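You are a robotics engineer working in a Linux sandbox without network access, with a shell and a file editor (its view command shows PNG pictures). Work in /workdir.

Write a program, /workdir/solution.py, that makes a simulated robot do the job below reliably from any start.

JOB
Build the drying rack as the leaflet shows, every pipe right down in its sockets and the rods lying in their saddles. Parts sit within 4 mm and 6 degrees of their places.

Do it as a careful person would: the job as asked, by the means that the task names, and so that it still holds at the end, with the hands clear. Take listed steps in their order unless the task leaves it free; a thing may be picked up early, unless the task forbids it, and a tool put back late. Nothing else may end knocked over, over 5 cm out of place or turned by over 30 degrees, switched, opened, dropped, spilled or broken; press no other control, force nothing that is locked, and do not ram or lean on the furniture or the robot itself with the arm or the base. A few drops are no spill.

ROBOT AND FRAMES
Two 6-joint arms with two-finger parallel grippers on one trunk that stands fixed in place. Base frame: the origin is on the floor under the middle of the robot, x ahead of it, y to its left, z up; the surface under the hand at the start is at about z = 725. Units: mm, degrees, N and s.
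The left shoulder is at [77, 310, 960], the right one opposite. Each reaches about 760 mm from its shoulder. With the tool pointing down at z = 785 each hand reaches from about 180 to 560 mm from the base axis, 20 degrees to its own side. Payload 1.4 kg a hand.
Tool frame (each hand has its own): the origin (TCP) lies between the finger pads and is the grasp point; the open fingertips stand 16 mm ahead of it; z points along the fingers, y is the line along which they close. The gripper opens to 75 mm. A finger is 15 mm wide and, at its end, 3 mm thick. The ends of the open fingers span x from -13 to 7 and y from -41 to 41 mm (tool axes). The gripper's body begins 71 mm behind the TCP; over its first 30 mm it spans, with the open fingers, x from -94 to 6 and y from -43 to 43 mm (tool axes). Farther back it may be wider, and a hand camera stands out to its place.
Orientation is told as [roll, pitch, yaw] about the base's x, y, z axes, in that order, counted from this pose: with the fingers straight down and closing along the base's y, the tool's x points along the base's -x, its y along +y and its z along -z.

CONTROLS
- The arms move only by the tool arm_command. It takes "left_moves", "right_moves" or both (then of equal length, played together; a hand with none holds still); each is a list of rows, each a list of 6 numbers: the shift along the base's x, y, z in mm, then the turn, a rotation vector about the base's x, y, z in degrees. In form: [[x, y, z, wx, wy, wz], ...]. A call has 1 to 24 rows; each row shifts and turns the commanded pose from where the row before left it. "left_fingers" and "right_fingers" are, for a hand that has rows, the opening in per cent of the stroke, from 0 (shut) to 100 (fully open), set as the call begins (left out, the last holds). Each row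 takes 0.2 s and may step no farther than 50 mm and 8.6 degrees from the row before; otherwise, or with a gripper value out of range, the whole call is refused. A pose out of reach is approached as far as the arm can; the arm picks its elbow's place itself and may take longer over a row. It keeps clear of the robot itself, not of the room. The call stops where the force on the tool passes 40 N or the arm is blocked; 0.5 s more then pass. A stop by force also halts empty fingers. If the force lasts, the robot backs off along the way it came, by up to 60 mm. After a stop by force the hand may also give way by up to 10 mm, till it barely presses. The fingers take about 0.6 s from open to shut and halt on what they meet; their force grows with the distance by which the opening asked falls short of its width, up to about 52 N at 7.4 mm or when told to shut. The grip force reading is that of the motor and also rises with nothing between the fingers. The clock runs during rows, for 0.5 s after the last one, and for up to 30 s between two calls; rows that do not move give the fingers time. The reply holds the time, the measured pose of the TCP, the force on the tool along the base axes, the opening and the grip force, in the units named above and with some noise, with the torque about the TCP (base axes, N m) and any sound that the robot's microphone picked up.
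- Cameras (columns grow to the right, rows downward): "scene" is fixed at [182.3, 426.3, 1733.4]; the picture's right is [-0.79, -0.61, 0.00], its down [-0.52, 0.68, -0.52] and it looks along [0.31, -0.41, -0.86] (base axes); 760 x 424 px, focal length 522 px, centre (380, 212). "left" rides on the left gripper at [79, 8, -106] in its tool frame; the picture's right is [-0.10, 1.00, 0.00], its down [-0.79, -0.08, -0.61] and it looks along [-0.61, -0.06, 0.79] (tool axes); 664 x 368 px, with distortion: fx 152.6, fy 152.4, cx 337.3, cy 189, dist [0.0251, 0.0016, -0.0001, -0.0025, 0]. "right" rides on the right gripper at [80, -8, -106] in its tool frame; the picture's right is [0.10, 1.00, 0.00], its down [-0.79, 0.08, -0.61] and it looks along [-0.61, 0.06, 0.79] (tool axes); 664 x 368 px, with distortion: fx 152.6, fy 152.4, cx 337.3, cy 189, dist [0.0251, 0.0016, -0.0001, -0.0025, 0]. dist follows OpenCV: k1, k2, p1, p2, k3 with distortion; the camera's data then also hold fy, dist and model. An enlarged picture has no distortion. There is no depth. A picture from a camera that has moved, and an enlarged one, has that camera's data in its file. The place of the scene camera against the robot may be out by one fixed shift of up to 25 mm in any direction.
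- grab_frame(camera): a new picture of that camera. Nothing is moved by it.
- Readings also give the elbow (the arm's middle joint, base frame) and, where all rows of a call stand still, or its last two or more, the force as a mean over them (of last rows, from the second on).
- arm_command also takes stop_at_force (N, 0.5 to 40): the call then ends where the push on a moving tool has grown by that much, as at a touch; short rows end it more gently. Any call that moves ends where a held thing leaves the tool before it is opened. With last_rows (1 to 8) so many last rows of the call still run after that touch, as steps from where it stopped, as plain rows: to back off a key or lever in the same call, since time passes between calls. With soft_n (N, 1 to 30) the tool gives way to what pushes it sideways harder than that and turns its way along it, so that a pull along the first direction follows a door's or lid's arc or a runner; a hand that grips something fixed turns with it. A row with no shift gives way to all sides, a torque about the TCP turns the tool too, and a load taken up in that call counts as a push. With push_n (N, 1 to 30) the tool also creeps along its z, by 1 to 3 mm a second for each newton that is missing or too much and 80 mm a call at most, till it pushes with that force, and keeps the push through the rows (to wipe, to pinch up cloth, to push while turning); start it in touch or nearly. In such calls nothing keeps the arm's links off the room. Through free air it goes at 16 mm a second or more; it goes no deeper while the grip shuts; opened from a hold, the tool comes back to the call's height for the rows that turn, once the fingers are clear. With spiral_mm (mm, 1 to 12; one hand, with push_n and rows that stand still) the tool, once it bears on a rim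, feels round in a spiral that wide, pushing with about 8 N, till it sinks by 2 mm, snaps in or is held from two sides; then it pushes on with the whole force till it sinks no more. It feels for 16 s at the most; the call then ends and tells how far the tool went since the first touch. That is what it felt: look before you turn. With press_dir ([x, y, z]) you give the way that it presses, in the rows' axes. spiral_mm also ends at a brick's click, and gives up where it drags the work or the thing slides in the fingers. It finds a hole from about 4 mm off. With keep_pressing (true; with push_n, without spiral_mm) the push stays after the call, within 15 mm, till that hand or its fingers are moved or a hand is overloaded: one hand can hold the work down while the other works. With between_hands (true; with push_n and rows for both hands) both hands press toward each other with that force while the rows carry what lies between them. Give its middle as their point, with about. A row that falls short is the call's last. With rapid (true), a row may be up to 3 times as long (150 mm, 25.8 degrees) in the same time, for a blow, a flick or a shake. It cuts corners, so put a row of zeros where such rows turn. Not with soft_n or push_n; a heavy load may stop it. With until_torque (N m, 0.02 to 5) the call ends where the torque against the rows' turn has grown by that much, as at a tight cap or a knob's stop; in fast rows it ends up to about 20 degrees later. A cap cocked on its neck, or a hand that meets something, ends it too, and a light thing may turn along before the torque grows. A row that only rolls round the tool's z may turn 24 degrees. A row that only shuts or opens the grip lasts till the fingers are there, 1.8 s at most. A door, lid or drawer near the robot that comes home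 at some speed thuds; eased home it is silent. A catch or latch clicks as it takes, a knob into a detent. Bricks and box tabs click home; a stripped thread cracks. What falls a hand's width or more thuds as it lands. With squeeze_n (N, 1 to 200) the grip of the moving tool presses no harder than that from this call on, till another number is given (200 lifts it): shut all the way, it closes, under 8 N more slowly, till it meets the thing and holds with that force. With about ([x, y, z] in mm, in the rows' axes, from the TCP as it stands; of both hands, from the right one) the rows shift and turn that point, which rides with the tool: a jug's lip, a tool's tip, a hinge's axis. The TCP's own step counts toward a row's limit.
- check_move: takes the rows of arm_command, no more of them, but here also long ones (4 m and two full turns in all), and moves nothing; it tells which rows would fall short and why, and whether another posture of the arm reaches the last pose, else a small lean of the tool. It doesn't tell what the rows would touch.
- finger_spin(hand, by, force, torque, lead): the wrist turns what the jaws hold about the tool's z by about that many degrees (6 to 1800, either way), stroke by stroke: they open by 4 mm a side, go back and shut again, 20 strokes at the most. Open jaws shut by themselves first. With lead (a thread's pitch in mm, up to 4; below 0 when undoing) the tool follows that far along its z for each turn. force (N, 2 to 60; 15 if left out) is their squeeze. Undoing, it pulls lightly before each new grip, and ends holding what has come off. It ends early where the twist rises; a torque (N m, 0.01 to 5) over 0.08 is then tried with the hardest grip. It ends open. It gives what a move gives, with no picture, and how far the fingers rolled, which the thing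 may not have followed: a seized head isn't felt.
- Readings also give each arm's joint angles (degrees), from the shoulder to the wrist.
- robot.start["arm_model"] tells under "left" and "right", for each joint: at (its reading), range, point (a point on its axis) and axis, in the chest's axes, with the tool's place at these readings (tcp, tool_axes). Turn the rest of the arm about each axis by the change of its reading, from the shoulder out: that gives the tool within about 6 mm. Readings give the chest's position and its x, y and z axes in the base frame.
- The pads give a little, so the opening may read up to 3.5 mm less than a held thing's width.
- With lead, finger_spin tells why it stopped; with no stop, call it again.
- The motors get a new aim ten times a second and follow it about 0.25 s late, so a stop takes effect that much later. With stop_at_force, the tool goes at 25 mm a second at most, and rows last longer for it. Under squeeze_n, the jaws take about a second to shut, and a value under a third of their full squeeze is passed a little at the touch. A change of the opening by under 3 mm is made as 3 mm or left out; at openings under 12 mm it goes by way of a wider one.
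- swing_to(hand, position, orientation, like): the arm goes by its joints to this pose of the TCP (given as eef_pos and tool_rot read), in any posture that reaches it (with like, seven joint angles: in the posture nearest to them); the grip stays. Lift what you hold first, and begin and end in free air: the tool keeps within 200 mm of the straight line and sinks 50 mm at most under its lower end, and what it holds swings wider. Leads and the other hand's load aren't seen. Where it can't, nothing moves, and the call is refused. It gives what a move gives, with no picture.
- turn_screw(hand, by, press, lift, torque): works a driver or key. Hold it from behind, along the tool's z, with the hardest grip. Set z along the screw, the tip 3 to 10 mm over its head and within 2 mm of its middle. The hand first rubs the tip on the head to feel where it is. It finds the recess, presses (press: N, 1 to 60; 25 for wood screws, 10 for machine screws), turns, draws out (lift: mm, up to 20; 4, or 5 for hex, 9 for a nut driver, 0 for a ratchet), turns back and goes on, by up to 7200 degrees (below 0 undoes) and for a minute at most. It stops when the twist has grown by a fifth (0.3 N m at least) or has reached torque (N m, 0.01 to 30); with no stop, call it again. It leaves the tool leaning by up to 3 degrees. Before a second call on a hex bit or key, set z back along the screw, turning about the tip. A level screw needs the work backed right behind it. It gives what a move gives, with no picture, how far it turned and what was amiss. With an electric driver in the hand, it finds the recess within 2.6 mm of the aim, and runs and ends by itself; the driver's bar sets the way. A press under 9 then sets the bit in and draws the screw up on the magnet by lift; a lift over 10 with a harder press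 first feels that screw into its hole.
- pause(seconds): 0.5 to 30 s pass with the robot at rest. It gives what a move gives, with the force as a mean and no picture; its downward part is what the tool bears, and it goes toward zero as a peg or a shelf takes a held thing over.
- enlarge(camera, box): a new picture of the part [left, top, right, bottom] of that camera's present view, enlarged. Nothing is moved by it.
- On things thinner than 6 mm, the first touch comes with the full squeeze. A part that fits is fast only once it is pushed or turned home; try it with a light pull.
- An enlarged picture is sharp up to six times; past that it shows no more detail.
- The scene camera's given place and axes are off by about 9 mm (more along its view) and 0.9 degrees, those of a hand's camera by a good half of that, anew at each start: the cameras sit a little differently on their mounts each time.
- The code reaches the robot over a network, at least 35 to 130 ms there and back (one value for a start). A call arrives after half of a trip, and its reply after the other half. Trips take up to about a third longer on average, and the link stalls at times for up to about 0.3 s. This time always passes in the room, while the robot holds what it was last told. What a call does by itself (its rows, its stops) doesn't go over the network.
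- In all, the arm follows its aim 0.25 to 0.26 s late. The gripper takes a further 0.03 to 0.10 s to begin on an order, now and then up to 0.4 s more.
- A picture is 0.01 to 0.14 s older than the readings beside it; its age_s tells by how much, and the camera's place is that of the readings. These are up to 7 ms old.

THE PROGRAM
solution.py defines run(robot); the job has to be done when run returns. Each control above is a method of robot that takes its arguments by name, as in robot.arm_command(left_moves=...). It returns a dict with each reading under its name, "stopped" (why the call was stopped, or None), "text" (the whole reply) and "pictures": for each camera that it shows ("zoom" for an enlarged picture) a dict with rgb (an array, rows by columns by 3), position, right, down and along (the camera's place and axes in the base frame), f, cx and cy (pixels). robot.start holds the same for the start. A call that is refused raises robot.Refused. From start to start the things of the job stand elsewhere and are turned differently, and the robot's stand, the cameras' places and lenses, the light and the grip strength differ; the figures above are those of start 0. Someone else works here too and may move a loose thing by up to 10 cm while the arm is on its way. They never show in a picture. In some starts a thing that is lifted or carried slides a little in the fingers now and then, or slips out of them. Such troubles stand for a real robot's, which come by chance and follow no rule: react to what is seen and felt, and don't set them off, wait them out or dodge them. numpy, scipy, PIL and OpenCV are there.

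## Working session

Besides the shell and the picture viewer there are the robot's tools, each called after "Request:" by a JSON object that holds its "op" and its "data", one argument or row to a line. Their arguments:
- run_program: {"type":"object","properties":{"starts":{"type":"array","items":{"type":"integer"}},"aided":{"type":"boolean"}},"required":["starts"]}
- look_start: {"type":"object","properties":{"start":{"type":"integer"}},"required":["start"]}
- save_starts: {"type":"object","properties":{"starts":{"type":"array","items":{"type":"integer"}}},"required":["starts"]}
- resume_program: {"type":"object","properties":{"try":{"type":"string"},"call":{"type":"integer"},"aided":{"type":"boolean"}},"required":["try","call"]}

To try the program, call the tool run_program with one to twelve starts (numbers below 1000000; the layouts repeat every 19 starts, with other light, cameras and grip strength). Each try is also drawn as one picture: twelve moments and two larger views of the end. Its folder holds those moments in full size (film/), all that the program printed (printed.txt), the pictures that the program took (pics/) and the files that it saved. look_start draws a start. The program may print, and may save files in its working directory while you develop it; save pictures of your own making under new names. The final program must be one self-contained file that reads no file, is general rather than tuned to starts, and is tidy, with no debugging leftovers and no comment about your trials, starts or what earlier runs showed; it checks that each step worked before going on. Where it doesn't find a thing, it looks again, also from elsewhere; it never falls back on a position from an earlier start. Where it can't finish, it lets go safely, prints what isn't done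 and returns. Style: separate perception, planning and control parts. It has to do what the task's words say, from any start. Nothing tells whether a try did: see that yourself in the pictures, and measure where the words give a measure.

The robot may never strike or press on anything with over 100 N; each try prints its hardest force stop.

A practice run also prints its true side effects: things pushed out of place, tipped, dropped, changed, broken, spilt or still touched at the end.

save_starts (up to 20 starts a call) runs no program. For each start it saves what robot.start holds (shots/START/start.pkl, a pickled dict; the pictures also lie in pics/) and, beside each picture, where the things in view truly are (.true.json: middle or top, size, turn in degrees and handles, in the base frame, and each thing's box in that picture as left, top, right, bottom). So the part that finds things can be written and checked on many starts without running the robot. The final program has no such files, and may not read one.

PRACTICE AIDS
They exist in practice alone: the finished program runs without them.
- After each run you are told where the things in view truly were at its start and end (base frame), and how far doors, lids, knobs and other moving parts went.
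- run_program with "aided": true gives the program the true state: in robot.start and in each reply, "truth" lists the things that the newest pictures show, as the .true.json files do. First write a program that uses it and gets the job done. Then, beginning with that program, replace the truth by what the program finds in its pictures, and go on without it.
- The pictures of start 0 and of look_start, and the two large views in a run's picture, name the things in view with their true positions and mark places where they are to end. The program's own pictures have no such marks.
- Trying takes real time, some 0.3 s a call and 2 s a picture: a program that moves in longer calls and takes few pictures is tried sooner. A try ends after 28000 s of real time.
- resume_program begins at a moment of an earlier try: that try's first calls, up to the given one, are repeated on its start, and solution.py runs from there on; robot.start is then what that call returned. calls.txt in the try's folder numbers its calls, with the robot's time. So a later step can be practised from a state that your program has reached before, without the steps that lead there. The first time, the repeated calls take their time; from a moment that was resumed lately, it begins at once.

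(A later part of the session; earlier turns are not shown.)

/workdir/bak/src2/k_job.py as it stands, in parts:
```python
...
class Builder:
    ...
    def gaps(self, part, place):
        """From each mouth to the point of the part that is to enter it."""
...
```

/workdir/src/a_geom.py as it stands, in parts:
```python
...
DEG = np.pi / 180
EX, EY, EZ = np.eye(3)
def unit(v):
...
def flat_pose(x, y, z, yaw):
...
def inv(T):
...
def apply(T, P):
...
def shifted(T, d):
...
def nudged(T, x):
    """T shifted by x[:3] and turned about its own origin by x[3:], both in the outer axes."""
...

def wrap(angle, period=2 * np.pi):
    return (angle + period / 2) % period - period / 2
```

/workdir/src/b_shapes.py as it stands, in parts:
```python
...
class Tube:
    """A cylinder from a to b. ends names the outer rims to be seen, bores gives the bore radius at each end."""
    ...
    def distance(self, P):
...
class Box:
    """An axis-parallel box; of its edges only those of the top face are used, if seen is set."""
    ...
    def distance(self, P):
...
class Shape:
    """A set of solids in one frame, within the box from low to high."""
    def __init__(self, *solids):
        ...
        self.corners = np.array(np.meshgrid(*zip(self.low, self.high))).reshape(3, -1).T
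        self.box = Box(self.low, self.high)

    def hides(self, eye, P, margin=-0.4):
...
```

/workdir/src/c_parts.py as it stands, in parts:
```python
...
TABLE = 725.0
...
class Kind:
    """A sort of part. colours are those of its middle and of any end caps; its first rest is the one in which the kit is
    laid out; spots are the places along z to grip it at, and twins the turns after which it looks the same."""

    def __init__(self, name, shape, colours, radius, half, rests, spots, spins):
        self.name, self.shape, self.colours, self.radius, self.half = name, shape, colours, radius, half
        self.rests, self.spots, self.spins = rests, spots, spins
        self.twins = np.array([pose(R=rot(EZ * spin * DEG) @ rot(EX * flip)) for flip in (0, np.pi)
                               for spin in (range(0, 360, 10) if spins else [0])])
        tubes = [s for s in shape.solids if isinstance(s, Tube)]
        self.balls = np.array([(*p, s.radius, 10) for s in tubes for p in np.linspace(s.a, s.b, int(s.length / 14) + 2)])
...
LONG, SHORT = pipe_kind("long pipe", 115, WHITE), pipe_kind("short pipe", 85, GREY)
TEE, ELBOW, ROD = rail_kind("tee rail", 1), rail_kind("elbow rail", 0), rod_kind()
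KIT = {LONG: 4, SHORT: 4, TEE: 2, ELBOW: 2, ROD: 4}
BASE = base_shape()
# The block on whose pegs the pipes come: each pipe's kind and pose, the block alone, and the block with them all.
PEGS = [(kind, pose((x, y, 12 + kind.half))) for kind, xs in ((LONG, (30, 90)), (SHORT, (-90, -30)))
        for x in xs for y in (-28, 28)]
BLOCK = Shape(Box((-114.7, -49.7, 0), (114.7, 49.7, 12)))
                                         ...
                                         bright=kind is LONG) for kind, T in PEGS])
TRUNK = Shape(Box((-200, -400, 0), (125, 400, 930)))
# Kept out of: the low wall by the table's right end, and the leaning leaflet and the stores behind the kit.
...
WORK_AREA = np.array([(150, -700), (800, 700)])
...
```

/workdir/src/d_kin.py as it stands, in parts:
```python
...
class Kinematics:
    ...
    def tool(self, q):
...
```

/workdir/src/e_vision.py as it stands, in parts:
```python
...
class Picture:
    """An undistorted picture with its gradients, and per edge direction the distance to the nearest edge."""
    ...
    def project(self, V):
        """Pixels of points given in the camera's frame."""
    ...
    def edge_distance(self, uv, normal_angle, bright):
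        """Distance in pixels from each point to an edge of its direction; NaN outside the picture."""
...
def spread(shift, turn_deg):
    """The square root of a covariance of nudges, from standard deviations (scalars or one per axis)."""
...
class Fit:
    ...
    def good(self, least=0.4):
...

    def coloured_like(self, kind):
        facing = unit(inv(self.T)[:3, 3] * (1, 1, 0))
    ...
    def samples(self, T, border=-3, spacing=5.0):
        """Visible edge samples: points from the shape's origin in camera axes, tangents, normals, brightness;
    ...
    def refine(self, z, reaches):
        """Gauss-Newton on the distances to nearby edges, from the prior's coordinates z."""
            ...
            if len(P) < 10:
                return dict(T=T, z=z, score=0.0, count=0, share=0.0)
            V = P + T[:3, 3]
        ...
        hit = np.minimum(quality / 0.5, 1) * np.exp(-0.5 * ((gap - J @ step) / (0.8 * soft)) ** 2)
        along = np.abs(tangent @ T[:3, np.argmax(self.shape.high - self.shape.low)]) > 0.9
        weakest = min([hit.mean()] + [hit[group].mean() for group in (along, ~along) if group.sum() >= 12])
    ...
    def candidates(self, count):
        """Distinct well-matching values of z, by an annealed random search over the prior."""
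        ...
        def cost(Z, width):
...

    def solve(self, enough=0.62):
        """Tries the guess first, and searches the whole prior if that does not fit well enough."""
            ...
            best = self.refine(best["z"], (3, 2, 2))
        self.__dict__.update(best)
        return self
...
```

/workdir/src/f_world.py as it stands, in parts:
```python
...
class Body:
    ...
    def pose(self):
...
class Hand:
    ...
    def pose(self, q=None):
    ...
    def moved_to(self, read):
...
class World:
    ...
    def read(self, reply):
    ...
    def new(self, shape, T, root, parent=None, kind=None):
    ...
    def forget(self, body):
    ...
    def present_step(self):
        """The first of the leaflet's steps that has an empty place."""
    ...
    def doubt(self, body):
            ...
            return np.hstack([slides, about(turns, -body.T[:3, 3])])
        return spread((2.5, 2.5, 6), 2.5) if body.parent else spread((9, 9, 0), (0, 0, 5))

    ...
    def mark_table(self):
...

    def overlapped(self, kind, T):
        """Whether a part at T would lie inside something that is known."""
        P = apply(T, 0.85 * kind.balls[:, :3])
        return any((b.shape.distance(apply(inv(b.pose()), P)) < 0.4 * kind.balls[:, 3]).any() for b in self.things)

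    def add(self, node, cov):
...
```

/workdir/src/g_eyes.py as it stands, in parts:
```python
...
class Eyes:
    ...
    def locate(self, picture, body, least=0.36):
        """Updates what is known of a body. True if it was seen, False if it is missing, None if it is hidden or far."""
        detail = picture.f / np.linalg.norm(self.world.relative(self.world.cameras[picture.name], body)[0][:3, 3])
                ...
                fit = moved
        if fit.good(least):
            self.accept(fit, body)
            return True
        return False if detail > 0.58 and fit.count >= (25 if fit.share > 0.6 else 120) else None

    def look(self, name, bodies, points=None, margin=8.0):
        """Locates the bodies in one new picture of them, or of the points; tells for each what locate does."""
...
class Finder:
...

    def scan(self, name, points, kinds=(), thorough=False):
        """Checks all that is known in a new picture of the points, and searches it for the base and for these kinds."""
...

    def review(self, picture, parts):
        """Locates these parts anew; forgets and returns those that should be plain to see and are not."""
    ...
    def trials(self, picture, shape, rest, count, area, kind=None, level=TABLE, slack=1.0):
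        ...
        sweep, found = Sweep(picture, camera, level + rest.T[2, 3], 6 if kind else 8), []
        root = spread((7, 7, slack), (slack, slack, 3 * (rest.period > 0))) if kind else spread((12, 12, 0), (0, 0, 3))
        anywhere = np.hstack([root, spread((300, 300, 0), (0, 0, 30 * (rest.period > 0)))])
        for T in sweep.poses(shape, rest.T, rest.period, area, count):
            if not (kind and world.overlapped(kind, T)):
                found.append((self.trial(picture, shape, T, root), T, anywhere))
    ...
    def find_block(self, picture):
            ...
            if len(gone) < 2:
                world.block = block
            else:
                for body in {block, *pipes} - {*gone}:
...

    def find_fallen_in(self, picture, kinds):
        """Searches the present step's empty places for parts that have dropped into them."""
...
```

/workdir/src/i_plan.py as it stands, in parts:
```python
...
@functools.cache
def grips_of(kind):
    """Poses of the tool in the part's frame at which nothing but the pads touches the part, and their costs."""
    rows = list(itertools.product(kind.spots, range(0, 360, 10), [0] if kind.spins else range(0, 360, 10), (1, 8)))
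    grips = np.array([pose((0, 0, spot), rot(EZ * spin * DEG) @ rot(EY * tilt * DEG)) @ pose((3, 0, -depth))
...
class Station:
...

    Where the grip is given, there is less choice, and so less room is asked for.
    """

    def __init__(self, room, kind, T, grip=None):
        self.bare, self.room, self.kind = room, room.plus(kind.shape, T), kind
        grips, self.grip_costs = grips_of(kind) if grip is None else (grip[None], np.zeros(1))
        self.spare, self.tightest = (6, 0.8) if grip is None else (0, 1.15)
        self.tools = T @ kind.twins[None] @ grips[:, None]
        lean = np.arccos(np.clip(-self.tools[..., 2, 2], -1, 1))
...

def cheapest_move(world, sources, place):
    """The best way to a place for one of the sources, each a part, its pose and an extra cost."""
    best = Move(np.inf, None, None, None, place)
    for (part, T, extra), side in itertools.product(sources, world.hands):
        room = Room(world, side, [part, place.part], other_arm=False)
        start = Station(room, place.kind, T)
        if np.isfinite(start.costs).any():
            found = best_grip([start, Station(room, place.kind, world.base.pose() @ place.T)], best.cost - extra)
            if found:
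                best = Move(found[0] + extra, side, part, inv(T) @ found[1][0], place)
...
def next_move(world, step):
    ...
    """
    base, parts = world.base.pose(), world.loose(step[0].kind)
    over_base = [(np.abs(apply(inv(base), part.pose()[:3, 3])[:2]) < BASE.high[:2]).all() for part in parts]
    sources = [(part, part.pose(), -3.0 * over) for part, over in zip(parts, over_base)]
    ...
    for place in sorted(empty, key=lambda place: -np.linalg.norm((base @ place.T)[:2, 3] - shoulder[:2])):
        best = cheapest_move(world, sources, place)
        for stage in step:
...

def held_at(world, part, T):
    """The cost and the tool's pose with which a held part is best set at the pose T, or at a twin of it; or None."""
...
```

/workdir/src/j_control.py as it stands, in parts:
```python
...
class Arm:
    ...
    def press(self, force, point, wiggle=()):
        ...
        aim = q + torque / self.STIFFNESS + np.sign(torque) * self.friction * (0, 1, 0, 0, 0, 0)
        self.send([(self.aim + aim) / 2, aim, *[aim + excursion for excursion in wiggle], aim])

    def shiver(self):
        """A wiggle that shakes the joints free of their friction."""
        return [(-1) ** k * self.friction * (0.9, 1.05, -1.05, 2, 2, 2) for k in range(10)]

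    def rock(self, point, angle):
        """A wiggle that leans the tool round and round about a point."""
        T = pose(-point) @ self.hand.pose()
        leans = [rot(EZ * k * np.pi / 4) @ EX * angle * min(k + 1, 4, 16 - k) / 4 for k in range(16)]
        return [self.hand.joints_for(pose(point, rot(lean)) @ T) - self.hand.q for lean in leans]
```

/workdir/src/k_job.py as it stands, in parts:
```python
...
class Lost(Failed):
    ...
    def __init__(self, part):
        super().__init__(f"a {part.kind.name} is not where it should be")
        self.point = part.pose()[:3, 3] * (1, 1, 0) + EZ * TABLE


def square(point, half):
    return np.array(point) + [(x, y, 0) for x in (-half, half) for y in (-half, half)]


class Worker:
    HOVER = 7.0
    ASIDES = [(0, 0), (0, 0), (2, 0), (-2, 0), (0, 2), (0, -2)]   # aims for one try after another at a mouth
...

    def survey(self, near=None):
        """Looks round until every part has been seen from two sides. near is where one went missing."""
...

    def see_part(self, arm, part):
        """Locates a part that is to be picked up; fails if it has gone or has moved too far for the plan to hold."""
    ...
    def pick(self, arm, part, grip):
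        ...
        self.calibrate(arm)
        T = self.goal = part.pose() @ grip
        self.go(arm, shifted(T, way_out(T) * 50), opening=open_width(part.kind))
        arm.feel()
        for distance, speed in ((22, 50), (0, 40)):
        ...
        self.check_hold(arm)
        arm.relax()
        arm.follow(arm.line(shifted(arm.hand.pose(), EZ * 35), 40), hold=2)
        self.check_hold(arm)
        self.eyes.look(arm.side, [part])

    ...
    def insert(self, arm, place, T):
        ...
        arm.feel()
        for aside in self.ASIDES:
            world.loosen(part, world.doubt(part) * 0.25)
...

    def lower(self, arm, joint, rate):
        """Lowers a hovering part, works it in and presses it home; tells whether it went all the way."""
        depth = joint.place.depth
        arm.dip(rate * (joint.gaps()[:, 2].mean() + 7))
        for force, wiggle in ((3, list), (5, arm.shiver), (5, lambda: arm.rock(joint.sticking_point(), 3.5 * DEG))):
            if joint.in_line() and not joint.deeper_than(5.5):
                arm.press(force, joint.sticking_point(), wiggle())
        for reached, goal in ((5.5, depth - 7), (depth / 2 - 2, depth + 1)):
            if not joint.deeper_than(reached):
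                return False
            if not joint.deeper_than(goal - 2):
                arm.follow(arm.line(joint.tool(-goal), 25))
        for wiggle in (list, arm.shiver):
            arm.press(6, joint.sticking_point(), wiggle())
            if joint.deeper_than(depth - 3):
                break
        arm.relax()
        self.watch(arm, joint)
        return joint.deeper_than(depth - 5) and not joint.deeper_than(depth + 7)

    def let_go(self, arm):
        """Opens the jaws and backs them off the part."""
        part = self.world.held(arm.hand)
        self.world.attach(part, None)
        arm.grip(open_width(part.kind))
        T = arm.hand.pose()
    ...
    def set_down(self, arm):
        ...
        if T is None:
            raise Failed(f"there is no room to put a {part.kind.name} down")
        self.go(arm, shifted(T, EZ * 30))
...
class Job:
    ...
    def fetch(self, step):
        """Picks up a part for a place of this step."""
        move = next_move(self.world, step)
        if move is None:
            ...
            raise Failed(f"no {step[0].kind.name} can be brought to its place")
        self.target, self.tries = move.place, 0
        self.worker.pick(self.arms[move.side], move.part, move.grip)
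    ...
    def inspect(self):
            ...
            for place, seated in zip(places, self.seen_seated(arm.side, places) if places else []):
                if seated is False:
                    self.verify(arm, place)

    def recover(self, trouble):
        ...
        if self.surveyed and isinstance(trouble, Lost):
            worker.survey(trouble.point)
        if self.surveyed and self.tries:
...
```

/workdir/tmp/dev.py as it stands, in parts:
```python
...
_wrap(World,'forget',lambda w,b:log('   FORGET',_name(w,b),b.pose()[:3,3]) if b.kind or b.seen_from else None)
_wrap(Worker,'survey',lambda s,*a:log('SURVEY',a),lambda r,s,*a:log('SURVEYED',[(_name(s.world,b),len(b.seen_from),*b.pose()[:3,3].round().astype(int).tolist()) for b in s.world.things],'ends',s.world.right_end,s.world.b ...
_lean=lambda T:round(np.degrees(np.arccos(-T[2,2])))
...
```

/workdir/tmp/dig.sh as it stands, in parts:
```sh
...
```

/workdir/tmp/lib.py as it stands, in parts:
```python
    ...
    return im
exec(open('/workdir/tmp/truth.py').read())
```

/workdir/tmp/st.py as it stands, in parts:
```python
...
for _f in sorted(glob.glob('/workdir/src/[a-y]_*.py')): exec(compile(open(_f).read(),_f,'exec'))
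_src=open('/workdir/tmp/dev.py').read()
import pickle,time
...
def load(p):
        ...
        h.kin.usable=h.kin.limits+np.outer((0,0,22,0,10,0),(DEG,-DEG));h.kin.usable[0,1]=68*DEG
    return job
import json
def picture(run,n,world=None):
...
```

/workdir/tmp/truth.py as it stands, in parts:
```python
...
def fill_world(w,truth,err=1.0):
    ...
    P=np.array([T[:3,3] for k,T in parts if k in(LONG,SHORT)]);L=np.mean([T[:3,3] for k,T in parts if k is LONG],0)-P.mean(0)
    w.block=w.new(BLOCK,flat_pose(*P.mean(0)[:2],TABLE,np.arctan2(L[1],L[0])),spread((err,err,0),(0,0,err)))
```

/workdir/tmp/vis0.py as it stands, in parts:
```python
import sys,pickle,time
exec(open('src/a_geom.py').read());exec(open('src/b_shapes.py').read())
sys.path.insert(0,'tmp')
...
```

```bash
cd /workdir && cat > /tmp/e.py <<'EOF'
exec(open('/workdir/tmp/ed.py').read())
# vision
sub('src/e_vision.py','return dict(T=T, z=z, score=0.0, count=0, share=0.0)','return dict(T=T, z=z, score=0.0, weakest=0.0, count=0, share=0.0)')
cut('src/e_vision.py','    def solve(self, enough','        self.__dict__.update(best)','''    def solve(self):
        """Tries the guess first, and searches the whole prior if that does not fit well enough."""
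        best = self.refine(self.z, (6, 4, 2.5, 2))
        if best["score"] < 0.62 or best["weakest"] < 0.4:
            found = [best] + [self.refine(z, (4, 2.5)) for z in self.candidates(4) + self.slid_along(best["z"])]
            most = max(f["count"] for f in found) + 1
            best = max(found, key=lambda f: (0.75 * f["score"] + 0.25 * f["weakest"]) * (f["count"] / most) ** 0.3
                       - 0.002 * f["z"] @ f["z"])
            best = self.refine(best["z"], (3, 2, 2))
''')
sub('src/e_vision.py','    def solve(self):','''    def slid_along(self, z):
        """Values of z at which the shape is slid along its length, so that its ends may match as well as its sides."""
        T = nudged(self.guess, self.root @ z)
        P, _, normal, bright, _ = self.samples(T)
        step = np.linalg.lstsq(self.root, np.r_[T[:3, self.shape.length_axis], 0, 0, 0], rcond=1e-4)[0]
        if len(P) < 10 or not step.any():
            return []
        shifts = np.linspace(-4, 4, 33) / max(np.linalg.norm(step), 0.12)
        uv = self.picture.project(P + T[:3, 3] + shifts[:, None, None] * (self.root @ step)[:3])
        distances = self.picture.edge_distance(uv, np.arctan2(normal[:, 1], normal[:, 0]), bright > 0)
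        return [z + step * shifts[np.nan_to_num(np.minimum(distances, 3), nan=2).mean(1).argmin()]]

    def solve(self):''')
sub('src/e_vision.py','T[:3, np.argmax(self.shape.high - self.shape.low)]','T[:3, self.shape.length_axis]')
sub('src/b_shapes.py','''        self.box = Box(self.low, self.high)
''','''        self.box, self.length_axis = Box(self.low, self.high), np.argmax(self.high - self.low)
''')
sub('src/f_world.py','else spread((9, 9, 0), (0, 0, 5))','else spread((9, 9, 3), (1, 1, 5))')
cut('src/g_eyes.py','''        if fit.good(least):
            self.accept(fit, body)
            return True''','    def look(','''        if fit.good(least) or fit.score > 0.58 and fit.count >= 60:
            self.accept(fit, body)
            return True if fit.good(least) and fit.count * fit.score > 22 else None
        return False if detail > 0.58 and fit.count >= (25 if fit.share > 0.6 else 120) else None

''')
sub('src/g_eyes.py','None if it is hidden or far."""','None if that is unclear."""')
# control
sub('src/j_control.py','''        self.send([(self.aim + aim) / 2, aim, *[aim + excursion for excursion in wiggle], aim])
''','''        try:
            self.send([(self.aim + aim) / 2, aim, *[aim + excursion for excursion in wiggle], aim])
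        except Stopped as stop:
            if "blocked" not in str(stop):
                raise

    def ease_up(self, height):
        """Lifts straight up; the joints shiver meanwhile, so that they give way to a socket and nothing binds."""
        self.relax()
        self.send([self.aim + excursion for excursion in self.shiver()[:6]] + [self.aim])
        self.relax()
        self.follow(self.line(shifted(self.hand.pose(), EZ * height), 20), hold=2)
''')
sub('src/j_control.py','''"""Lifts straight up; the joints shiver meanwhile, so that they give way to a socket and nothing binds."""''','''"""Lifts straight up; first the joints shiver and give way to any socket, so that nothing binds in it."""''')
# job
sub('src/k_job.py','''        arm.relax()
        arm.follow(arm.line(shifted(arm.hand.pose(), EZ * 35), 40), hold=2)
        self.check_hold(arm)
''','''        if seated:
            arm.ease_up(35)
        else:
            arm.relax()
            arm.follow(arm.line(shifted(arm.hand.pose(), EZ * 35), 40), hold=2)
        self.check_hold(arm)
''')
sub('src/k_job.py','''        T = self.goal = part.pose() @ grip
        self.go(arm, shifted(T, way_out(T) * 50)''','''        T = self.goal = part.pose() @ grip
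        seated = part.parent is not None
        self.go(arm, shifted(T, way_out(T) * 50)''')
sub('src/k_job.py','for aside in self.ASIDES:','for aside in np.array(self.ASIDES) * ((2.5, 1.5) if part.kind is ROD else 1):')
sub('src/k_job.py','''            arm.relax()
            arm.follow(arm.line(shifted(arm.hand.pose(), EZ * (22 - joint.gaps()[:, 2].min())), 30), hold=2)
''','''            arm.ease_up(22 - joint.gaps()[:, 2].min())
''')
cut('src/k_job.py','    def lower(self','    def let_go(','''    def lower(self, arm, joint, rate):
        """Lowers a hovering part, works it in and presses it home; tells whether it is in so far that it may be let go."""
        depth = joint.place.depth
        arm.dip(rate * (joint.gaps()[:, 2].mean() + 7))
        self.work_in(arm, joint, 5.5, ((3, None), (5, "shiver"), (5, "rock"), (6, "shiver")))
        if not joint.deeper_than(3.5):
            return False
        for reached, goal in ((5.5, depth - 7), (depth / 2 - 2, depth + 1)):
            if joint.deeper_than(reached) and not joint.deeper_than(goal - 2):
                arm.follow(arm.line(joint.tool(-goal), 25))
        arm.press(6, joint.sticking_point())
        self.work_in(arm, joint, depth - 3, ((6, "shiver"), (7, "shiver"), (7, "rock"), (9, "shiver"), (11, "shiver"))[
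            :5 if joint.part.kind is not ROD else 2])
        arm.relax()
        self.watch(arm, joint, scene=not joint.deeper_than(depth - 5))
        return joint.deeper_than(9) and not joint.deeper_than(depth + 7)

    def work_in(self, arm, joint, depth, presses):
        """Presses on a part, with one force and wiggle after the other, until it is that deep in."""
        for force, wiggle in presses:
            if joint.in_line() and not joint.deeper_than(depth):
                point = joint.sticking_point()
                arm.press(force, point, {"shiver": arm.shiver(), "rock": arm.rock(point, 3.5 * DEG), None: []}[wiggle])

''')
sub('src/k_job.py','''                if seated is False:
                    self.verify(arm, place)''','''                if seated is False or seated is None and self.target and place in self.target.carriers:
                    self.verify(arm, place)''')
sub('tmp/st.py',"    return job\n","    for b in job.world.things:\n        b.shape.length_axis=np.argmax(b.shape.high-b.shape.low)\n    return job\n")
EOF
python3 /tmp/e.py && ./build.sh; W=150 tmp/dig.sh 021_start198 190 262 'pulse|felt|trim|dipped| base | v[0-9]+ [lrs] f' | cut -c1-150 | head -12;  W=150 tmp/dig.sh 021_start194 40 110 'pulse|felt|trim|dipped| base | v[0-9]+ [lrs] f'| head -20; grep -a -h "NEW\|SURVEY " runs/021_start199/log.txt runs/021_start191/log.txt | awk '{n=substr($1,2)+0} n>790' | cut -c1-110 | head -24
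```

```text
2208 solution.py
[191 342s] picked w 20.4 [-4.1 0.1 0.9]
[191 342s] INSERT left tee rail [-120. 0. 137.] [455.5 -15.7 862. ]
[192 346s] TEXT heard: thud
[192 346s] TEXT stopped in row 13 (left hand): the held thing left the tool; the commanded pose is now the measured one
[192 346s] STOPPED time_s: 345.9 left_eef_pos: [479.5, 369.9, 950.2] left_tool_rot: [2.4, -23.4, 5.8] left_force: [-1.6, -0.3, -0.7] left_torque: [0.0
[192 346s] PRINT Trouble: stopped in row 13 (left hand): the held thing left the tool; the commanded pose is now the measured one.
[192 346s] RECOVER Stopped('stopped in row 13 (left hand): the held thing left the tool; the commanded pose is now the measured one') arm.travel(corne
[192 346s] FORGET tee rail#18 [485.1 366.2 942.6]
[195 351s] SURVEY (array([485.1, 366.2, 725. ]),)
[223 468s] SURVEYED [('base', 29, 452, 104, 725), ('block', 6, 448, 335, 725), ('long pipe#9', 6, 535, -13, 803), ('long pipe#10', 5, 375, -18, 803), 
[227 480s] SEATED left [True, True, True, True] [-0.1 0.6 1.3 0.1 -0.1] [-0.2 0.3 0.5 0.1 -0.1]
[227 480s] PICK left tee rail#17 [632. 190.4 747.6] lean 11 grip [-18. -0. 8.] 
[40 115s] picked w 19.6 [17.9 0.1 27.8]
[40 115s] INSERT left long pipe [-120. -80. 77.5] [566. -33.5 802.5]
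[41 118s] TEXT heard: thud
[41 118s] TEXT stopped in row 10 (left hand): the held thing left the tool; the commanded pose is now the measured one
[41 118s] STOPPED time_s: 117.8 left_eef_pos: [587.3, 313.9, 982.2] left_tool_rot: [-1.9, -40.5, -39.5] left_force: [0.2, 0.3, -0.9] left_torque: [0.0
[41 118s] PRINT Trouble: stopped in row 10 (left hand): the held thing left the tool; the commanded pose is now the measured one.
[41 118s] RECOVER Stopped('stopped in row 10 (left hand): the held thing left the tool; the commanded pose is now the measured one') arm.travel(corner
[41 118s] FORGET long pipe#13 [590.6 312.2 949.2]
[44 123s] SURVEY (array([590.6, 312.2, 725. ]),)
[51 142s] v23 NEW long pipe#13 s0.46 w0.35 [773.7 207.3 736.4]
[53 150s] v24 NEW long pipe#25 s0.46 w0.31 [640.5 346.8 772.2]
[53 150s] FORGET long pipe#25 [639.5 347.3 773.1]
[53 150s] SURVEYED [('base', 12, 496, 93, 725), ('rod#8', 8, 518, -103, 749), ('block', 1, 518, 360, 725), ('long pipe#10', 6, 543, 328, 795), ('long 
[55 158s] PICK left long pipe#11 [551.3 383.8 794.6] lean 40 grip [-3. -0. 1.] 
[67 177s] picked w 20.0 [-3.2 0. 0.2]
[67 177s] INSERT left long pipe [-120. -80. 77.5] [566.6 -32.7 802.5]
[76 192s] LOWER lean 42 [ 2.3 -1.4 6.8] [-3.3 0.1 -0.1]
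[80 197s] pressed 6 0 [562. -34. 799.2] [-0.2, 0.1, 6.6]
[82 198s] -> True [ -0.5 -0.6 -18.2] [-1.2, 1.6, 1.8]
[85 201s] SEATED left [True] [-0.3 0.3 1.1 0.2 0.1]
[827 1394s] SURVEY (array([484.1,  98.6, 725. ]),)
[828 1394s]    v212 NEW short pipe#16 s0.80 w0.62 [541.4 131.6 755.8]
[839 1440s]    v217 NEW short pipe#23 s0.49 w0.48 [ 499.9 -106.3  735.4]
[844 1464s]    v219 NEW elbow rail#23 s0.51 w0.42 [513.1 -91.9 740.8]
[844 1464s]    v219 NEW short pipe#14 s0.52 w0.28 [418.8 -75.1 769.2]
[871 1550s]    v229 NEW short pipe#14 s0.50 w0.21 [ 365.1 -522.3  734.9]
[871 1550s]    v229 NEW short pipe#25 s0.44 w0.23 [ 272.1 -520.7  735.8]
[880 1574s] SURVEY (array([484. ,  98.7, 725. ]),)
[887 1603s]    v237 NEW short pipe#25 s0.46 w0.46 [196.2 118.8 735.5]
[916 1688s]    v248 NEW short pipe#25 s0.41 w0.37 [ 360.7 -518.5  737. ]
[916 1688s]    v248 NEW short pipe#14 s0.45 w0.26 [ 272.5 -521.   735. ]
[918 1694s]    v249 NEW short pipe#26 s0.52 w0.29 [ 177.4 -341.9  780.6]
[810 1392s] SURVEY (array([427.4, 153.4, 725. ]),)
[819 1425s]    v228 NEW short pipe#14 s0.40 w0.35 [197.6 374.2 779.7]
[821 1434s]    v229 NEW short pipe#15 s0.42 w0.42 [797.1 390.2 767.1]
[829 1467s]    v232 NEW short pipe#20 s0.40 w0.38 [ 488.1 -308.7  737.2]
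[839 1506s]    v236 NEW short pipe#20 s0.49 w0.36 [653. -63. 756.]
[845 1534s]    v239 NEW short pipe#25 s0.57 w0.26 [ 283.7 -335.8  737.2]
```

```bash
cd /workdir; ls runs/021_start198 | grep -v "^v\|^s[0-9]"; ls runs/021_start198/film | tr '\n' ' '; grep -a -n "v[0-9]* [lrs] f" runs/021_start198/log.txt | awk '{n=substr($1,index($1,"[")+1)+0} n>192&&n<224{print $3,$4,$5}' | uniq | tr '\n' ';'; python3 - <<'EOF'
import cv2,numpy as np
fs=['021_start198/v058.jpg','021_start194/v024.jpg','021_start199/v212.jpg','021_start191/v226.jpg']
ims=[cv2.resize(cv2.imread('/workdir/runs/'+f),(664,368)) for f in fs]
cv2.imwrite('/tmp/m.png',np.vstack([np.hstack(ims[:2]),np.hstack(ims[2:])]))
EOF
```

```text
calls.txt
film
film.png
log.txt
mot.npy
pics
printed.txt
solution.py
00_0s.png 01_66s.png 02_120s.png 03_215s.png 04_335s.png 05_542s.png 06_806s.png 07_997s.png 08_1238s.png 09_1637s.png 10_2015s.png 11_2401s.png v55 s f942;v56 l f285;v57 l f295;v58 l f299;v59 l f308;v60 l f298;v61 l f307;v62 l f287;v63 r f304;v64 r f287;v65 r f295;v66 r f300;v67 r f297;v68 r f296;
```

View /tmp/m.png

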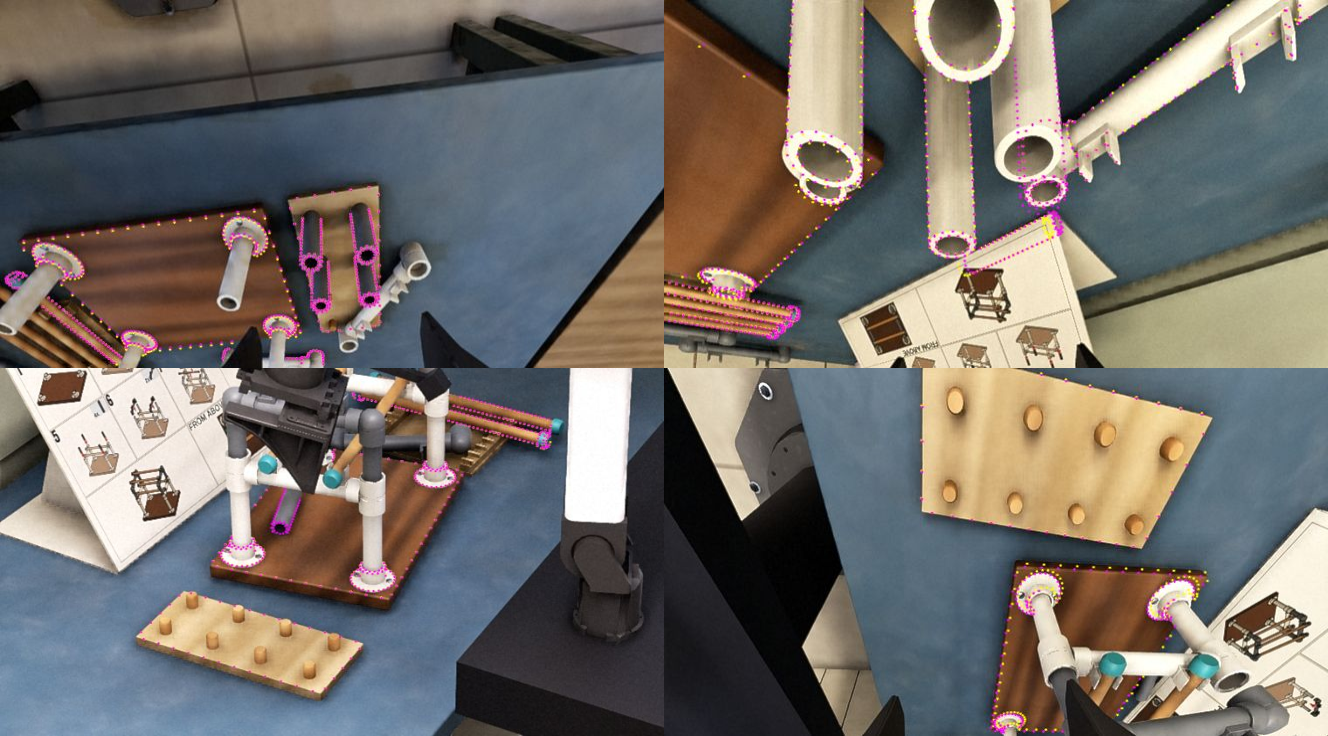

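```bash
cd /workdir && cat > /tmp/e.py <<'EOF'
exec(open('/workdir/tmp/ed.py').read())
sub('src/c_parts.py','''TRUNK = Shape(''','''PEG_ROWS = Shape(*[Tube(T[:3, 3] - EZ * kind.half, T[:3, 3] - EZ * (kind.half - 22), 7) for kind, T in PEGS])
TRUNK = Shape(''')
sub('src/c_parts.py','# The block on whose pegs the pipes come: each pipe\'s kind and pose, the block alone, and the block with them all.','# The block on whose pegs the pipes come: each pipe\'s kind and pose, the block alone, with the pipes, and its pegs.')
sub('src/f_world.py','''    def overlapped(self, kind, T):
        """Whether a part at T would lie inside something that is known."""
        P = apply(T, 0.85 * kind.balls[:, :3])
        return any((b.shape.distance(apply(inv(b.pose()), P)) < 0.4 * kind.balls[:, 3]).any() for b in self.things)
''','''    def overlapped(self, kind, T, skip=()):
        """Whether a part at T would lie inside the table or inside something that is known."""
        P, least = apply(T, 0.85 * kind.balls[:, :3]), 0.4 * kind.balls[:, 3]
        return (P[:, 2] < TABLE).any() or any((b.shape.distance(apply(inv(b.pose()), P)) < least).any()
                                              for b in self.things if b not in skip)
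''')
cut('src/g_eyes.py','    def scan(','    def review(','''    def scan(self, name, points, kinds=()):
        """Checks all that is known in a new picture of the points, and searches it for the base and for parts of these
        kinds as the kit is laid out. Returns the picture."""
        world, picture = self.world, self.eyes.take(name, points)
        if world.base is None or self.eyes.locate(picture, world.base) is False:
            self.find_base(picture)
        if world.base:
            if world.block and self.eyes.locate(picture, world.block) is False:
                world.forget(world.block)
                world.block = None
            self.review(picture, world.loose())
            if world.block is None and (LONG in kinds or SHORT in kinds):
                self.find_block(picture)
            self.find_laid_out(picture, [kind for kind in kinds if kind not in (LONG, SHORT)])
        return picture

''')
sub('src/g_eyes.py','if not (kind and world.overlapped(kind, T)):','if not (kind and world.overlapped(kind, T, (world.base, world.block) * (slack > 1))):')
sub('src/g_eyes.py','''        root = spread((7, 7, slack), (slack, slack, 3 * (rest.period > 0))) if kind else spread((12, 12, 0), (0, 0, 3))
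''','''        root = spread((7, 7, slack), (0.7 * slack, 0.7 * slack, 3 * (rest.period > 0))) if kind else spread((12, 12, 0), (0, 0, 3))
''')
sub('src/g_eyes.py','''                world.block = block
''','''                world.block, block.holder = block, PEG_ROWS
''')
s=open('src/g_eyes.py').read();s=s[:s.index('    def find_fallen_in(')]
s+='''    def find_laid_out(self, picture, kinds):
        """Searches a picture for more parts of these kinds, lying as the kit is laid out."""
        world, camera = self.world, self.world.cameras[picture.name].pose()
        trials = [(*trial, kind) for kind in kinds
                  for trial in self.trials(picture, kind.shape, kind.rests[0], 4 + len(world.loose(kind)), WORK_AREA, kind)]
        for fit, T, root, kind in sorted(trials, key=lambda trial: -trial[0].merit()):
            if fit.good(0.4) and fit.share > 0.6 and fit.coloured_like(kind) and not world.overlapped(kind, camera @ fit.T):
                part = world.new(kind.shape, T, root, None, kind)
                part.holder = kind.rests[0].holder
                self.eyes.accept(fit, part)

    def sightings(self, picture, kind, near):
        """Where a picture seems to show a stray part, best first: each a pose in the room and its spread. The part
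        may rest on the table or on low things, or, near the point where it was lost, on the rack or in its place."""
        world, camera = self.world, self.world.cameras[picture.name].pose()
        searches = [(rest, TABLE + 9, WORK_AREA, 6) for rest in kind.rests if rest.bare]
        places = [world.base.pose() @ place.T for place in world.present_step() or [] if place.kind is kind and not place.part]
        if kind not in (LONG, SHORT):
            lying, area = kind.rests[kind is ROD], near[:2] + np.array([[-140], [140]])
            searches += [(lying, T[2, 3] - lying.T[2, 3], area, 3) for T in places[:1]] + [(lying, TABLE + 32, area, 3)]
        fits = [self.trial(picture, kind.shape, T, spread((3, 3, 7), 3)) for T in places]
        fits += [trial[0] for rest, level, area, count in searches
                 for trial in self.trials(picture, kind.shape, rest, count + len(world.loose(kind)), area, kind, level, 8)]
        found = []
        for fit in sorted(fits, key=lambda fit: -fit.merit() - 0.2 * fit.share):
            T = camera @ fit.T
            if (fit.merit() > 0.8 * kind.merit and fit.good(0.36) and fit.share > 0.4 and fit.coloured_like(kind)
                    and not world.overlapped(kind, T) and all(np.linalg.norm((T - X)[:3, 3]) > 15 for X, _ in found)):
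                depth = np.r_[unit(T[:3, 3] - camera[:3, 3]) * 9, 0, 0, 0]
                found.append((T, np.c_[spread(4, 4), depth]))
        return found

    def witness(self, name, part):
        """Tells whether a new picture clearly shows a part that may be a mere likeness; None if it is hidden."""
        picture = self.eyes.take(name, square(part.pose()[:3, 3], part.kind.half + 60))
        self.eyes.locate(picture, self.world.base)
        fit = self.eyes.fit(picture, part)
        if fit.count < 25 or fit.share < 0.4:
            return None
        clear = fit.good(0.4) and fit.merit() > part.kind.merit and fit.coloured_like(part.kind)
        if clear:
            self.eyes.accept(fit, part)
        return clear and not self.world.overlapped(part.kind, part.pose(), [part])


'''
open('src/g_eyes.py','w').write(s)
sub('src/e_vision.py','''    def coloured_like(''','''    def merit(self):
        return 0.75 * self.score + 0.25 * self.weakest

    def coloured_like(''')
sub('src/c_parts.py','''    laid out; spots are the places along z to grip it at, and twins the turns after which it looks the same."""

    def __init__(self, name, shape, colours, radius, half, rests, spots, spins):
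        self.name, self.shape, self.colours, self.radius, self.half = name, shape, colours, radius, half
        self.rests, self.spots, self.spins = rests, spots, spins
''','''    laid out; spots are the places along z to grip it at, and twins the turns after which it looks the same.
    merit is what a fit must reach to tell such a part from other things; a plain shape needs more."""

    def __init__(self, name, shape, colours, radius, half, rests, spots, spins):
        self.name, self.shape, self.colours, self.radius, self.half = name, shape, colours, radius, half
        self.rests, self.spots, self.spins = rests, spots, spins
        self.merit = 0.54 if len(shape.solids) == 1 else 0.44
''')
sub('src/k_job.py','''def square(point, half):
    return np.array(point) + [(x, y, 0) for x in (-half, half) for y in (-half, half)]


''','')
sub('src/a_geom.py','''def wrap(angle''','''def square(point, half):
    """The corners of a level square about a point."""
    return np.array(point) + [(x, y, 0) for x in (-half, half) for y in (-half, half)]


def wrap(angle''')
cut('src/k_job.py','    def survey(self','    def see_part(','''    def survey(self):
        """Looks round until every part of the kit, as it is laid out, has been seen from two sides."""
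        world, spots, tried = self.world, list(self.SPOTS), {}
        for y in (0, 400, -400):
            if world.lacking(1):
                self.finder.scan("scene", square((470, y, TABLE), 260), world.lacking(1))
        for _ in range(40):
            unsure = [b for b in world.loose() if len(b.seen_from) < 2 and len(tried.setdefault(b, [])) < 2]
            if not world.lacking(2) or not (unsure or spots):
                break
            point, before = (unsure[0].pose()[:3, 3], tried[unsure[0]]) if unsure else (spots.pop(0), [])
            arm = self.free_arm(point)
            if self.go_to_view(arm, point, 400, before):
                self.finder.scan(arm.side, square(point, 190), world.lacking(2))
            else:
                before.append(EZ)
        for body in world.loose():
            if not body.seen_from or len(body.seen_from) < 2 and body.kind not in world.lacking(2):
                world.forget(body)
        world.mark_table()

    def search(self, kind, near):
        """Looks for stray parts of a kind, however they lie: from several sides near a point, and then all round."""
        world, sides, refuted = self.world, [], []
        spots = sorted(self.SPOTS, key=lambda spot: np.linalg.norm(spot - near))
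        for point, before in [(near, sides), (near, None), (near, sides), (near, sides)] + [(spot, []) for spot in spots]:
            if kind not in world.lacking(1):
                break
            arm = self.free_arm(point)
            if before is not None and not self.go_to_view(arm, point, 400, before):
                continue
            picture = self.finder.scan("scene" if before is None else arm.side, square(point, 220), [LONG] * (world.block is None))
            for T, root in self.finder.sightings(picture, kind, near)[:KIT[kind]]:
                fresh = all(np.linalg.norm((T - X)[:3, 3]) > 8 for X in refuted) and not world.overlapped(kind, T)
                if fresh and kind in world.lacking(1) and not self.confirm(world.new(kind.shape, T, root, None, kind)):
                    refuted.append(T)

    def confirm(self, part):
        """Tells whether a loose part is truly there, from close views from different sides; forgets it if not."""
        before, verdicts = [], []
        for _ in range(4):
            point = part.pose()[:3, 3]
            arm = self.free_arm(point)
            if not self.go_to_view(arm, point, 330, before):
                break
            verdicts.append(self.finder.witness(arm.side, part))
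            if verdicts.count(True) == 2:
                return True
            if verdicts.count(False) == 2:
                break
        self.world.forget(part)
        return False

''')
sub('src/k_job.py','''        self.point = part.pose()[:3, 3] * (1, 1, 0) + EZ * TABLE
''','''        self.kind, self.point = part.kind, part.pose()[:3, 3] * (1, 1, 0) + EZ * TABLE
''')
sub('src/k_job.py','''super().__init__(f"a {part.kind.name} is not where it should be")''','''super().__init__(f"the {part.kind.name} is not where it should be")''')
s=open('src/k_job.py').read().replace('"a {part.kind.name}','"the {part.kind.name}').replace('put a {part','put the {part');open('src/k_job.py','w').write(s)
sub('src/k_job.py','            worker.survey(trouble.point)','            worker.search(trouble.kind, trouble.point)')
cut('src/k_job.py','        move = next_move(self.world, step)','        self.target, self.tries = move.place, 0','''        world, kind = self.world, step[0].kind
        move = next_move(world, step)
        if move is None:
            for part in world.loose(kind):
                self.worker.confirm(part)
            self.worker.search(kind, world.base.pose()[:3, 3])
            move = next_move(world, step) or freeing_move(world, kind)
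        if move is None:
            raise Failed(f"no {kind.name} can be found and reached")
''')
# planner
sub('src/i_plan.py','''def grips_of(kind):
    """Poses of the tool in the part's frame at which nothing but the pads touches the part, and their costs."""
    rows = list(itertools.product(kind.spots, range(0, 360, 10), [0] if kind.spins else range(0, 360, 10), (1, 8)))''','''def grips_of(kind, depths):
    """Poses of the tool in the part's frame at which nothing but the pads touches the part, and their costs."""
    rows = list(itertools.product(kind.spots, range(0, 360, 10), [0] if kind.spins else range(0, 360, 10), depths))''')
sub('src/i_plan.py','''    Where the grip is given, there is less choice, and so less room is asked for.
    """

    def __init__(self, room, kind, T, grip=None):
        self.bare, self.room, self.kind = room, room.plus(kind.shape, T), kind
        grips, self.grip_costs = grips_of(kind) if grip is None else (grip[None], np.zeros(1))
        self.spare, self.tightest = (6, 0.8) if grip is None else (0, 1.15)
''','''    In a tight spot, and where the grip is given, there is less choice, and so less room is asked for.
    """

    def __init__(self, room, kind, T, grip=None, tight=False):
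        self.bare, self.room, self.kind = room, room.plus(kind.shape, T), kind
        grips, self.grip_costs = grips_of(kind, (8, 12) if tight else (1, 8)) if grip is None else (grip[None], np.zeros(1))
        self.spare, self.tightest = (0, 1.15) if tight or grip is not None else (6, 0.8)
''')
sub('src/i_plan.py','''def cheapest_move(world, sources, place):
    """The best way to a place for one of the sources, each a part, its pose and an extra cost."""
    best = Move(np.inf, None, None, None, place)
    for (part, T, extra), side in itertools.product(sources, world.hands):
        room = Room(world, side, [part, place.part], other_arm=False)
        start = Station(room, place.kind, T)
        if np.isfinite(start.costs).any():
            found = best_grip([start, Station(room, place.kind, world.base.pose() @ place.T)], best.cost - extra)
''','''def cheapest_move(world, kind, sources, place, tight=False):
    """The best way for one of the sources, each a part, its pose and an extra cost, to a place or just up."""
    best = Move(np.inf, None, None, None, place)
    for (part, T, extra), side in itertools.product(sources, world.hands):
        room = Room(world, side, [part, place and place.part], other_arm=False)
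        stations = [Station(room, kind, T, tight=tight)]
        if np.isfinite(stations[0].costs).any():
            stations += [Station(room, kind, world.base.pose() @ place.T, tight=tight)] if place else []
            found = best_grip(stations, best.cost - extra)
''')
sub('src/i_plan.py','''    base, parts = world.base.pose(), world.loose(step[0].kind)
''','''    kind = step[0].kind
    base, parts = world.base.pose(), world.loose(kind)
''')
s=open('src/i_plan.py').read().replace('= cheapest_move(world, ','= cheapest_move(world, kind, ');open('src/i_plan.py','w').write(s)
sub('src/i_plan.py','''def held_at(''','''def tight_move(world, step):
    """A move for a part that lies awkwardly: to a place with little room to spare, or else just up, to be laid down anew."""
    kind = step[0].kind
    sources = [(part, part.pose(), 0) for part in world.loose(kind)]
    for places in ([place for place in step if place.part is None], [None]):
        best = min([cheapest_move(world, kind, sources, place, True) for place in places], key=lambda move: move.cost)
        if best.side:
            return best
    return None


def held_at(''')
sub('src/k_job.py','freeing_move(world, kind)','tight_move(world, step)')
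sub('tmp/dev.py',"_wrap(Worker,'survey',","_wrap(Worker,'search',lambda s,k,n:log('SEARCH',k.name,n));_wrap(Worker,'confirm',lambda s,p:log('CONFIRM?',_name(s.world,p),p.pose()[:3,3],p.pose()[:3,2]),lambda r,s,p:log('CONFIRMED',r,p.pose()[:3,3],p.pose()[:3,2],p.pose()[:3,0]));_wrap(Arm,'ease_up',lambda s,h:log('  EASEUP',round(h)))\n_wrap(Worker,'survey',")
sub('tmp/truth.py',"w.block=w.new(BLOCK,flat_pose(*P.mean(0)[:2],TABLE,np.arctan2(L[1],L[0])),spread((err,err,0),(0,0,err)))","w.block=w.new(BLOCK,flat_pose(*P.mean(0)[:2],TABLE,np.arctan2(L[1],L[0])),spread((err,err,0),(0,0,err)));w.block.holder=PEG_ROWS")
EOF
python3 /tmp/e.py && ./build.sh && cat > tmp/t9.py <<'EOF'
exec(open('/workdir/tmp/st.py').read())
def pic(run,n,w,name):
    d=picture(run,n);p=Picture(d);p.name=name
    if name!='scene': h=w.hands[name];h.moved_to(p.read@inv(h.read_mount))
    return p
def lastpkl(run,c): return max(x for x in (int(f.split('/s')[-1][:-4]) for f in glob.glob(f'/workdir/runs/{run}/s*.pkl')) if x<=c)
for run,c,kind,near,views_,drop in (('021_start198',230,TEE,(485,366,725),[(55,'scene'),(56,'left'),(57,'left'),(58,'left'),(59,'left'),(60,'left'),(63,'right')],None),
    ('021_start194',56,LONG,(590,312,725),[(20,'scene'),(21,'left'),(22,'left'),(23,'left'),(24,'left')],13),
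    ('021_start199',880,SHORT,(484,98,725),[(212,'scene'),(213,'left'),(214,'left'),(215,'left'),(217,'right'),(229,'right')],'all')):
    for n,name in views_:
        job=load(f'{run}/s{lastpkl(run,c)}.pkl');w=job.world;F=job.worker.finder
        for b in w.loose(kind):
            if drop=='all' or w.nodes.index(b)==drop: w.forget(b)
        p=pic(run,n,w,name);F.eyes.locate(p,w.base);t=time.time()
        S=F.sightings(p,kind,np.array(near));t=time.time()-t;out=''
        for T,root in S:
            f=F.trial(p,kind.shape,T,root);out+=f' | {T[:3,3].round()} ax{T[:3,2].round(2)} m{f.merit():.2f} sh{f.share:.1f}'
        print(run[-3:],n,name,f'{t:.1f}s',out)
EOF
timeout 400 python3 tmp/t9.py
```

```text
2276 solution.py
198 55 scene 7.9s  | [474. 402. 776.] ax[ 0.8  -0.6   0.04] m0.71 sh1.0 | [610. 223. 774.] ax[-0.13 -0.99 -0.03] m0.55 sh0.9 | [417. 481. 858.] ax[ 0.78 -0.63 -0.06] m0.38 sh1.0
198 56 left 4.8s 
198 57 left 4.3s 
198 58 left 4.9s  | [479. 380. 765.] ax[ 0.83 -0.56  0.03] m0.63 sh1.0
198 59 left 5.0s 
198 60 left 3.6s  | [486. 383. 760.] ax[ 0.81 -0.58  0.06] m0.72 sh1.0
198 63 right 3.4s 
194 20 scene 2.1s  | [242. 468. 745.] ax[-1. -0. -0.] m0.48 sh1.0
194 21 left 1.4s 
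194 22 left 1.3s 
194 23 left 2.3s  | [773. 217. 738.] ax[-0.27 -0.95  0.15] m0.45 sh1.0
194 24 left 2.1s  | [588. 375. 796.] ax[ 0. -0.  1.] m0.82 sh0.5
199 212 scene 1.9s 
199 213 left 1.3s 
199 214 left 1.3s 
199 215 left 1.2s 
199 217 right 1.7s 
199 229 right 1.3s  | [ 362. -530.  747.] ax[-0.98 -0.22  0.01] m0.27 sh1.0
```

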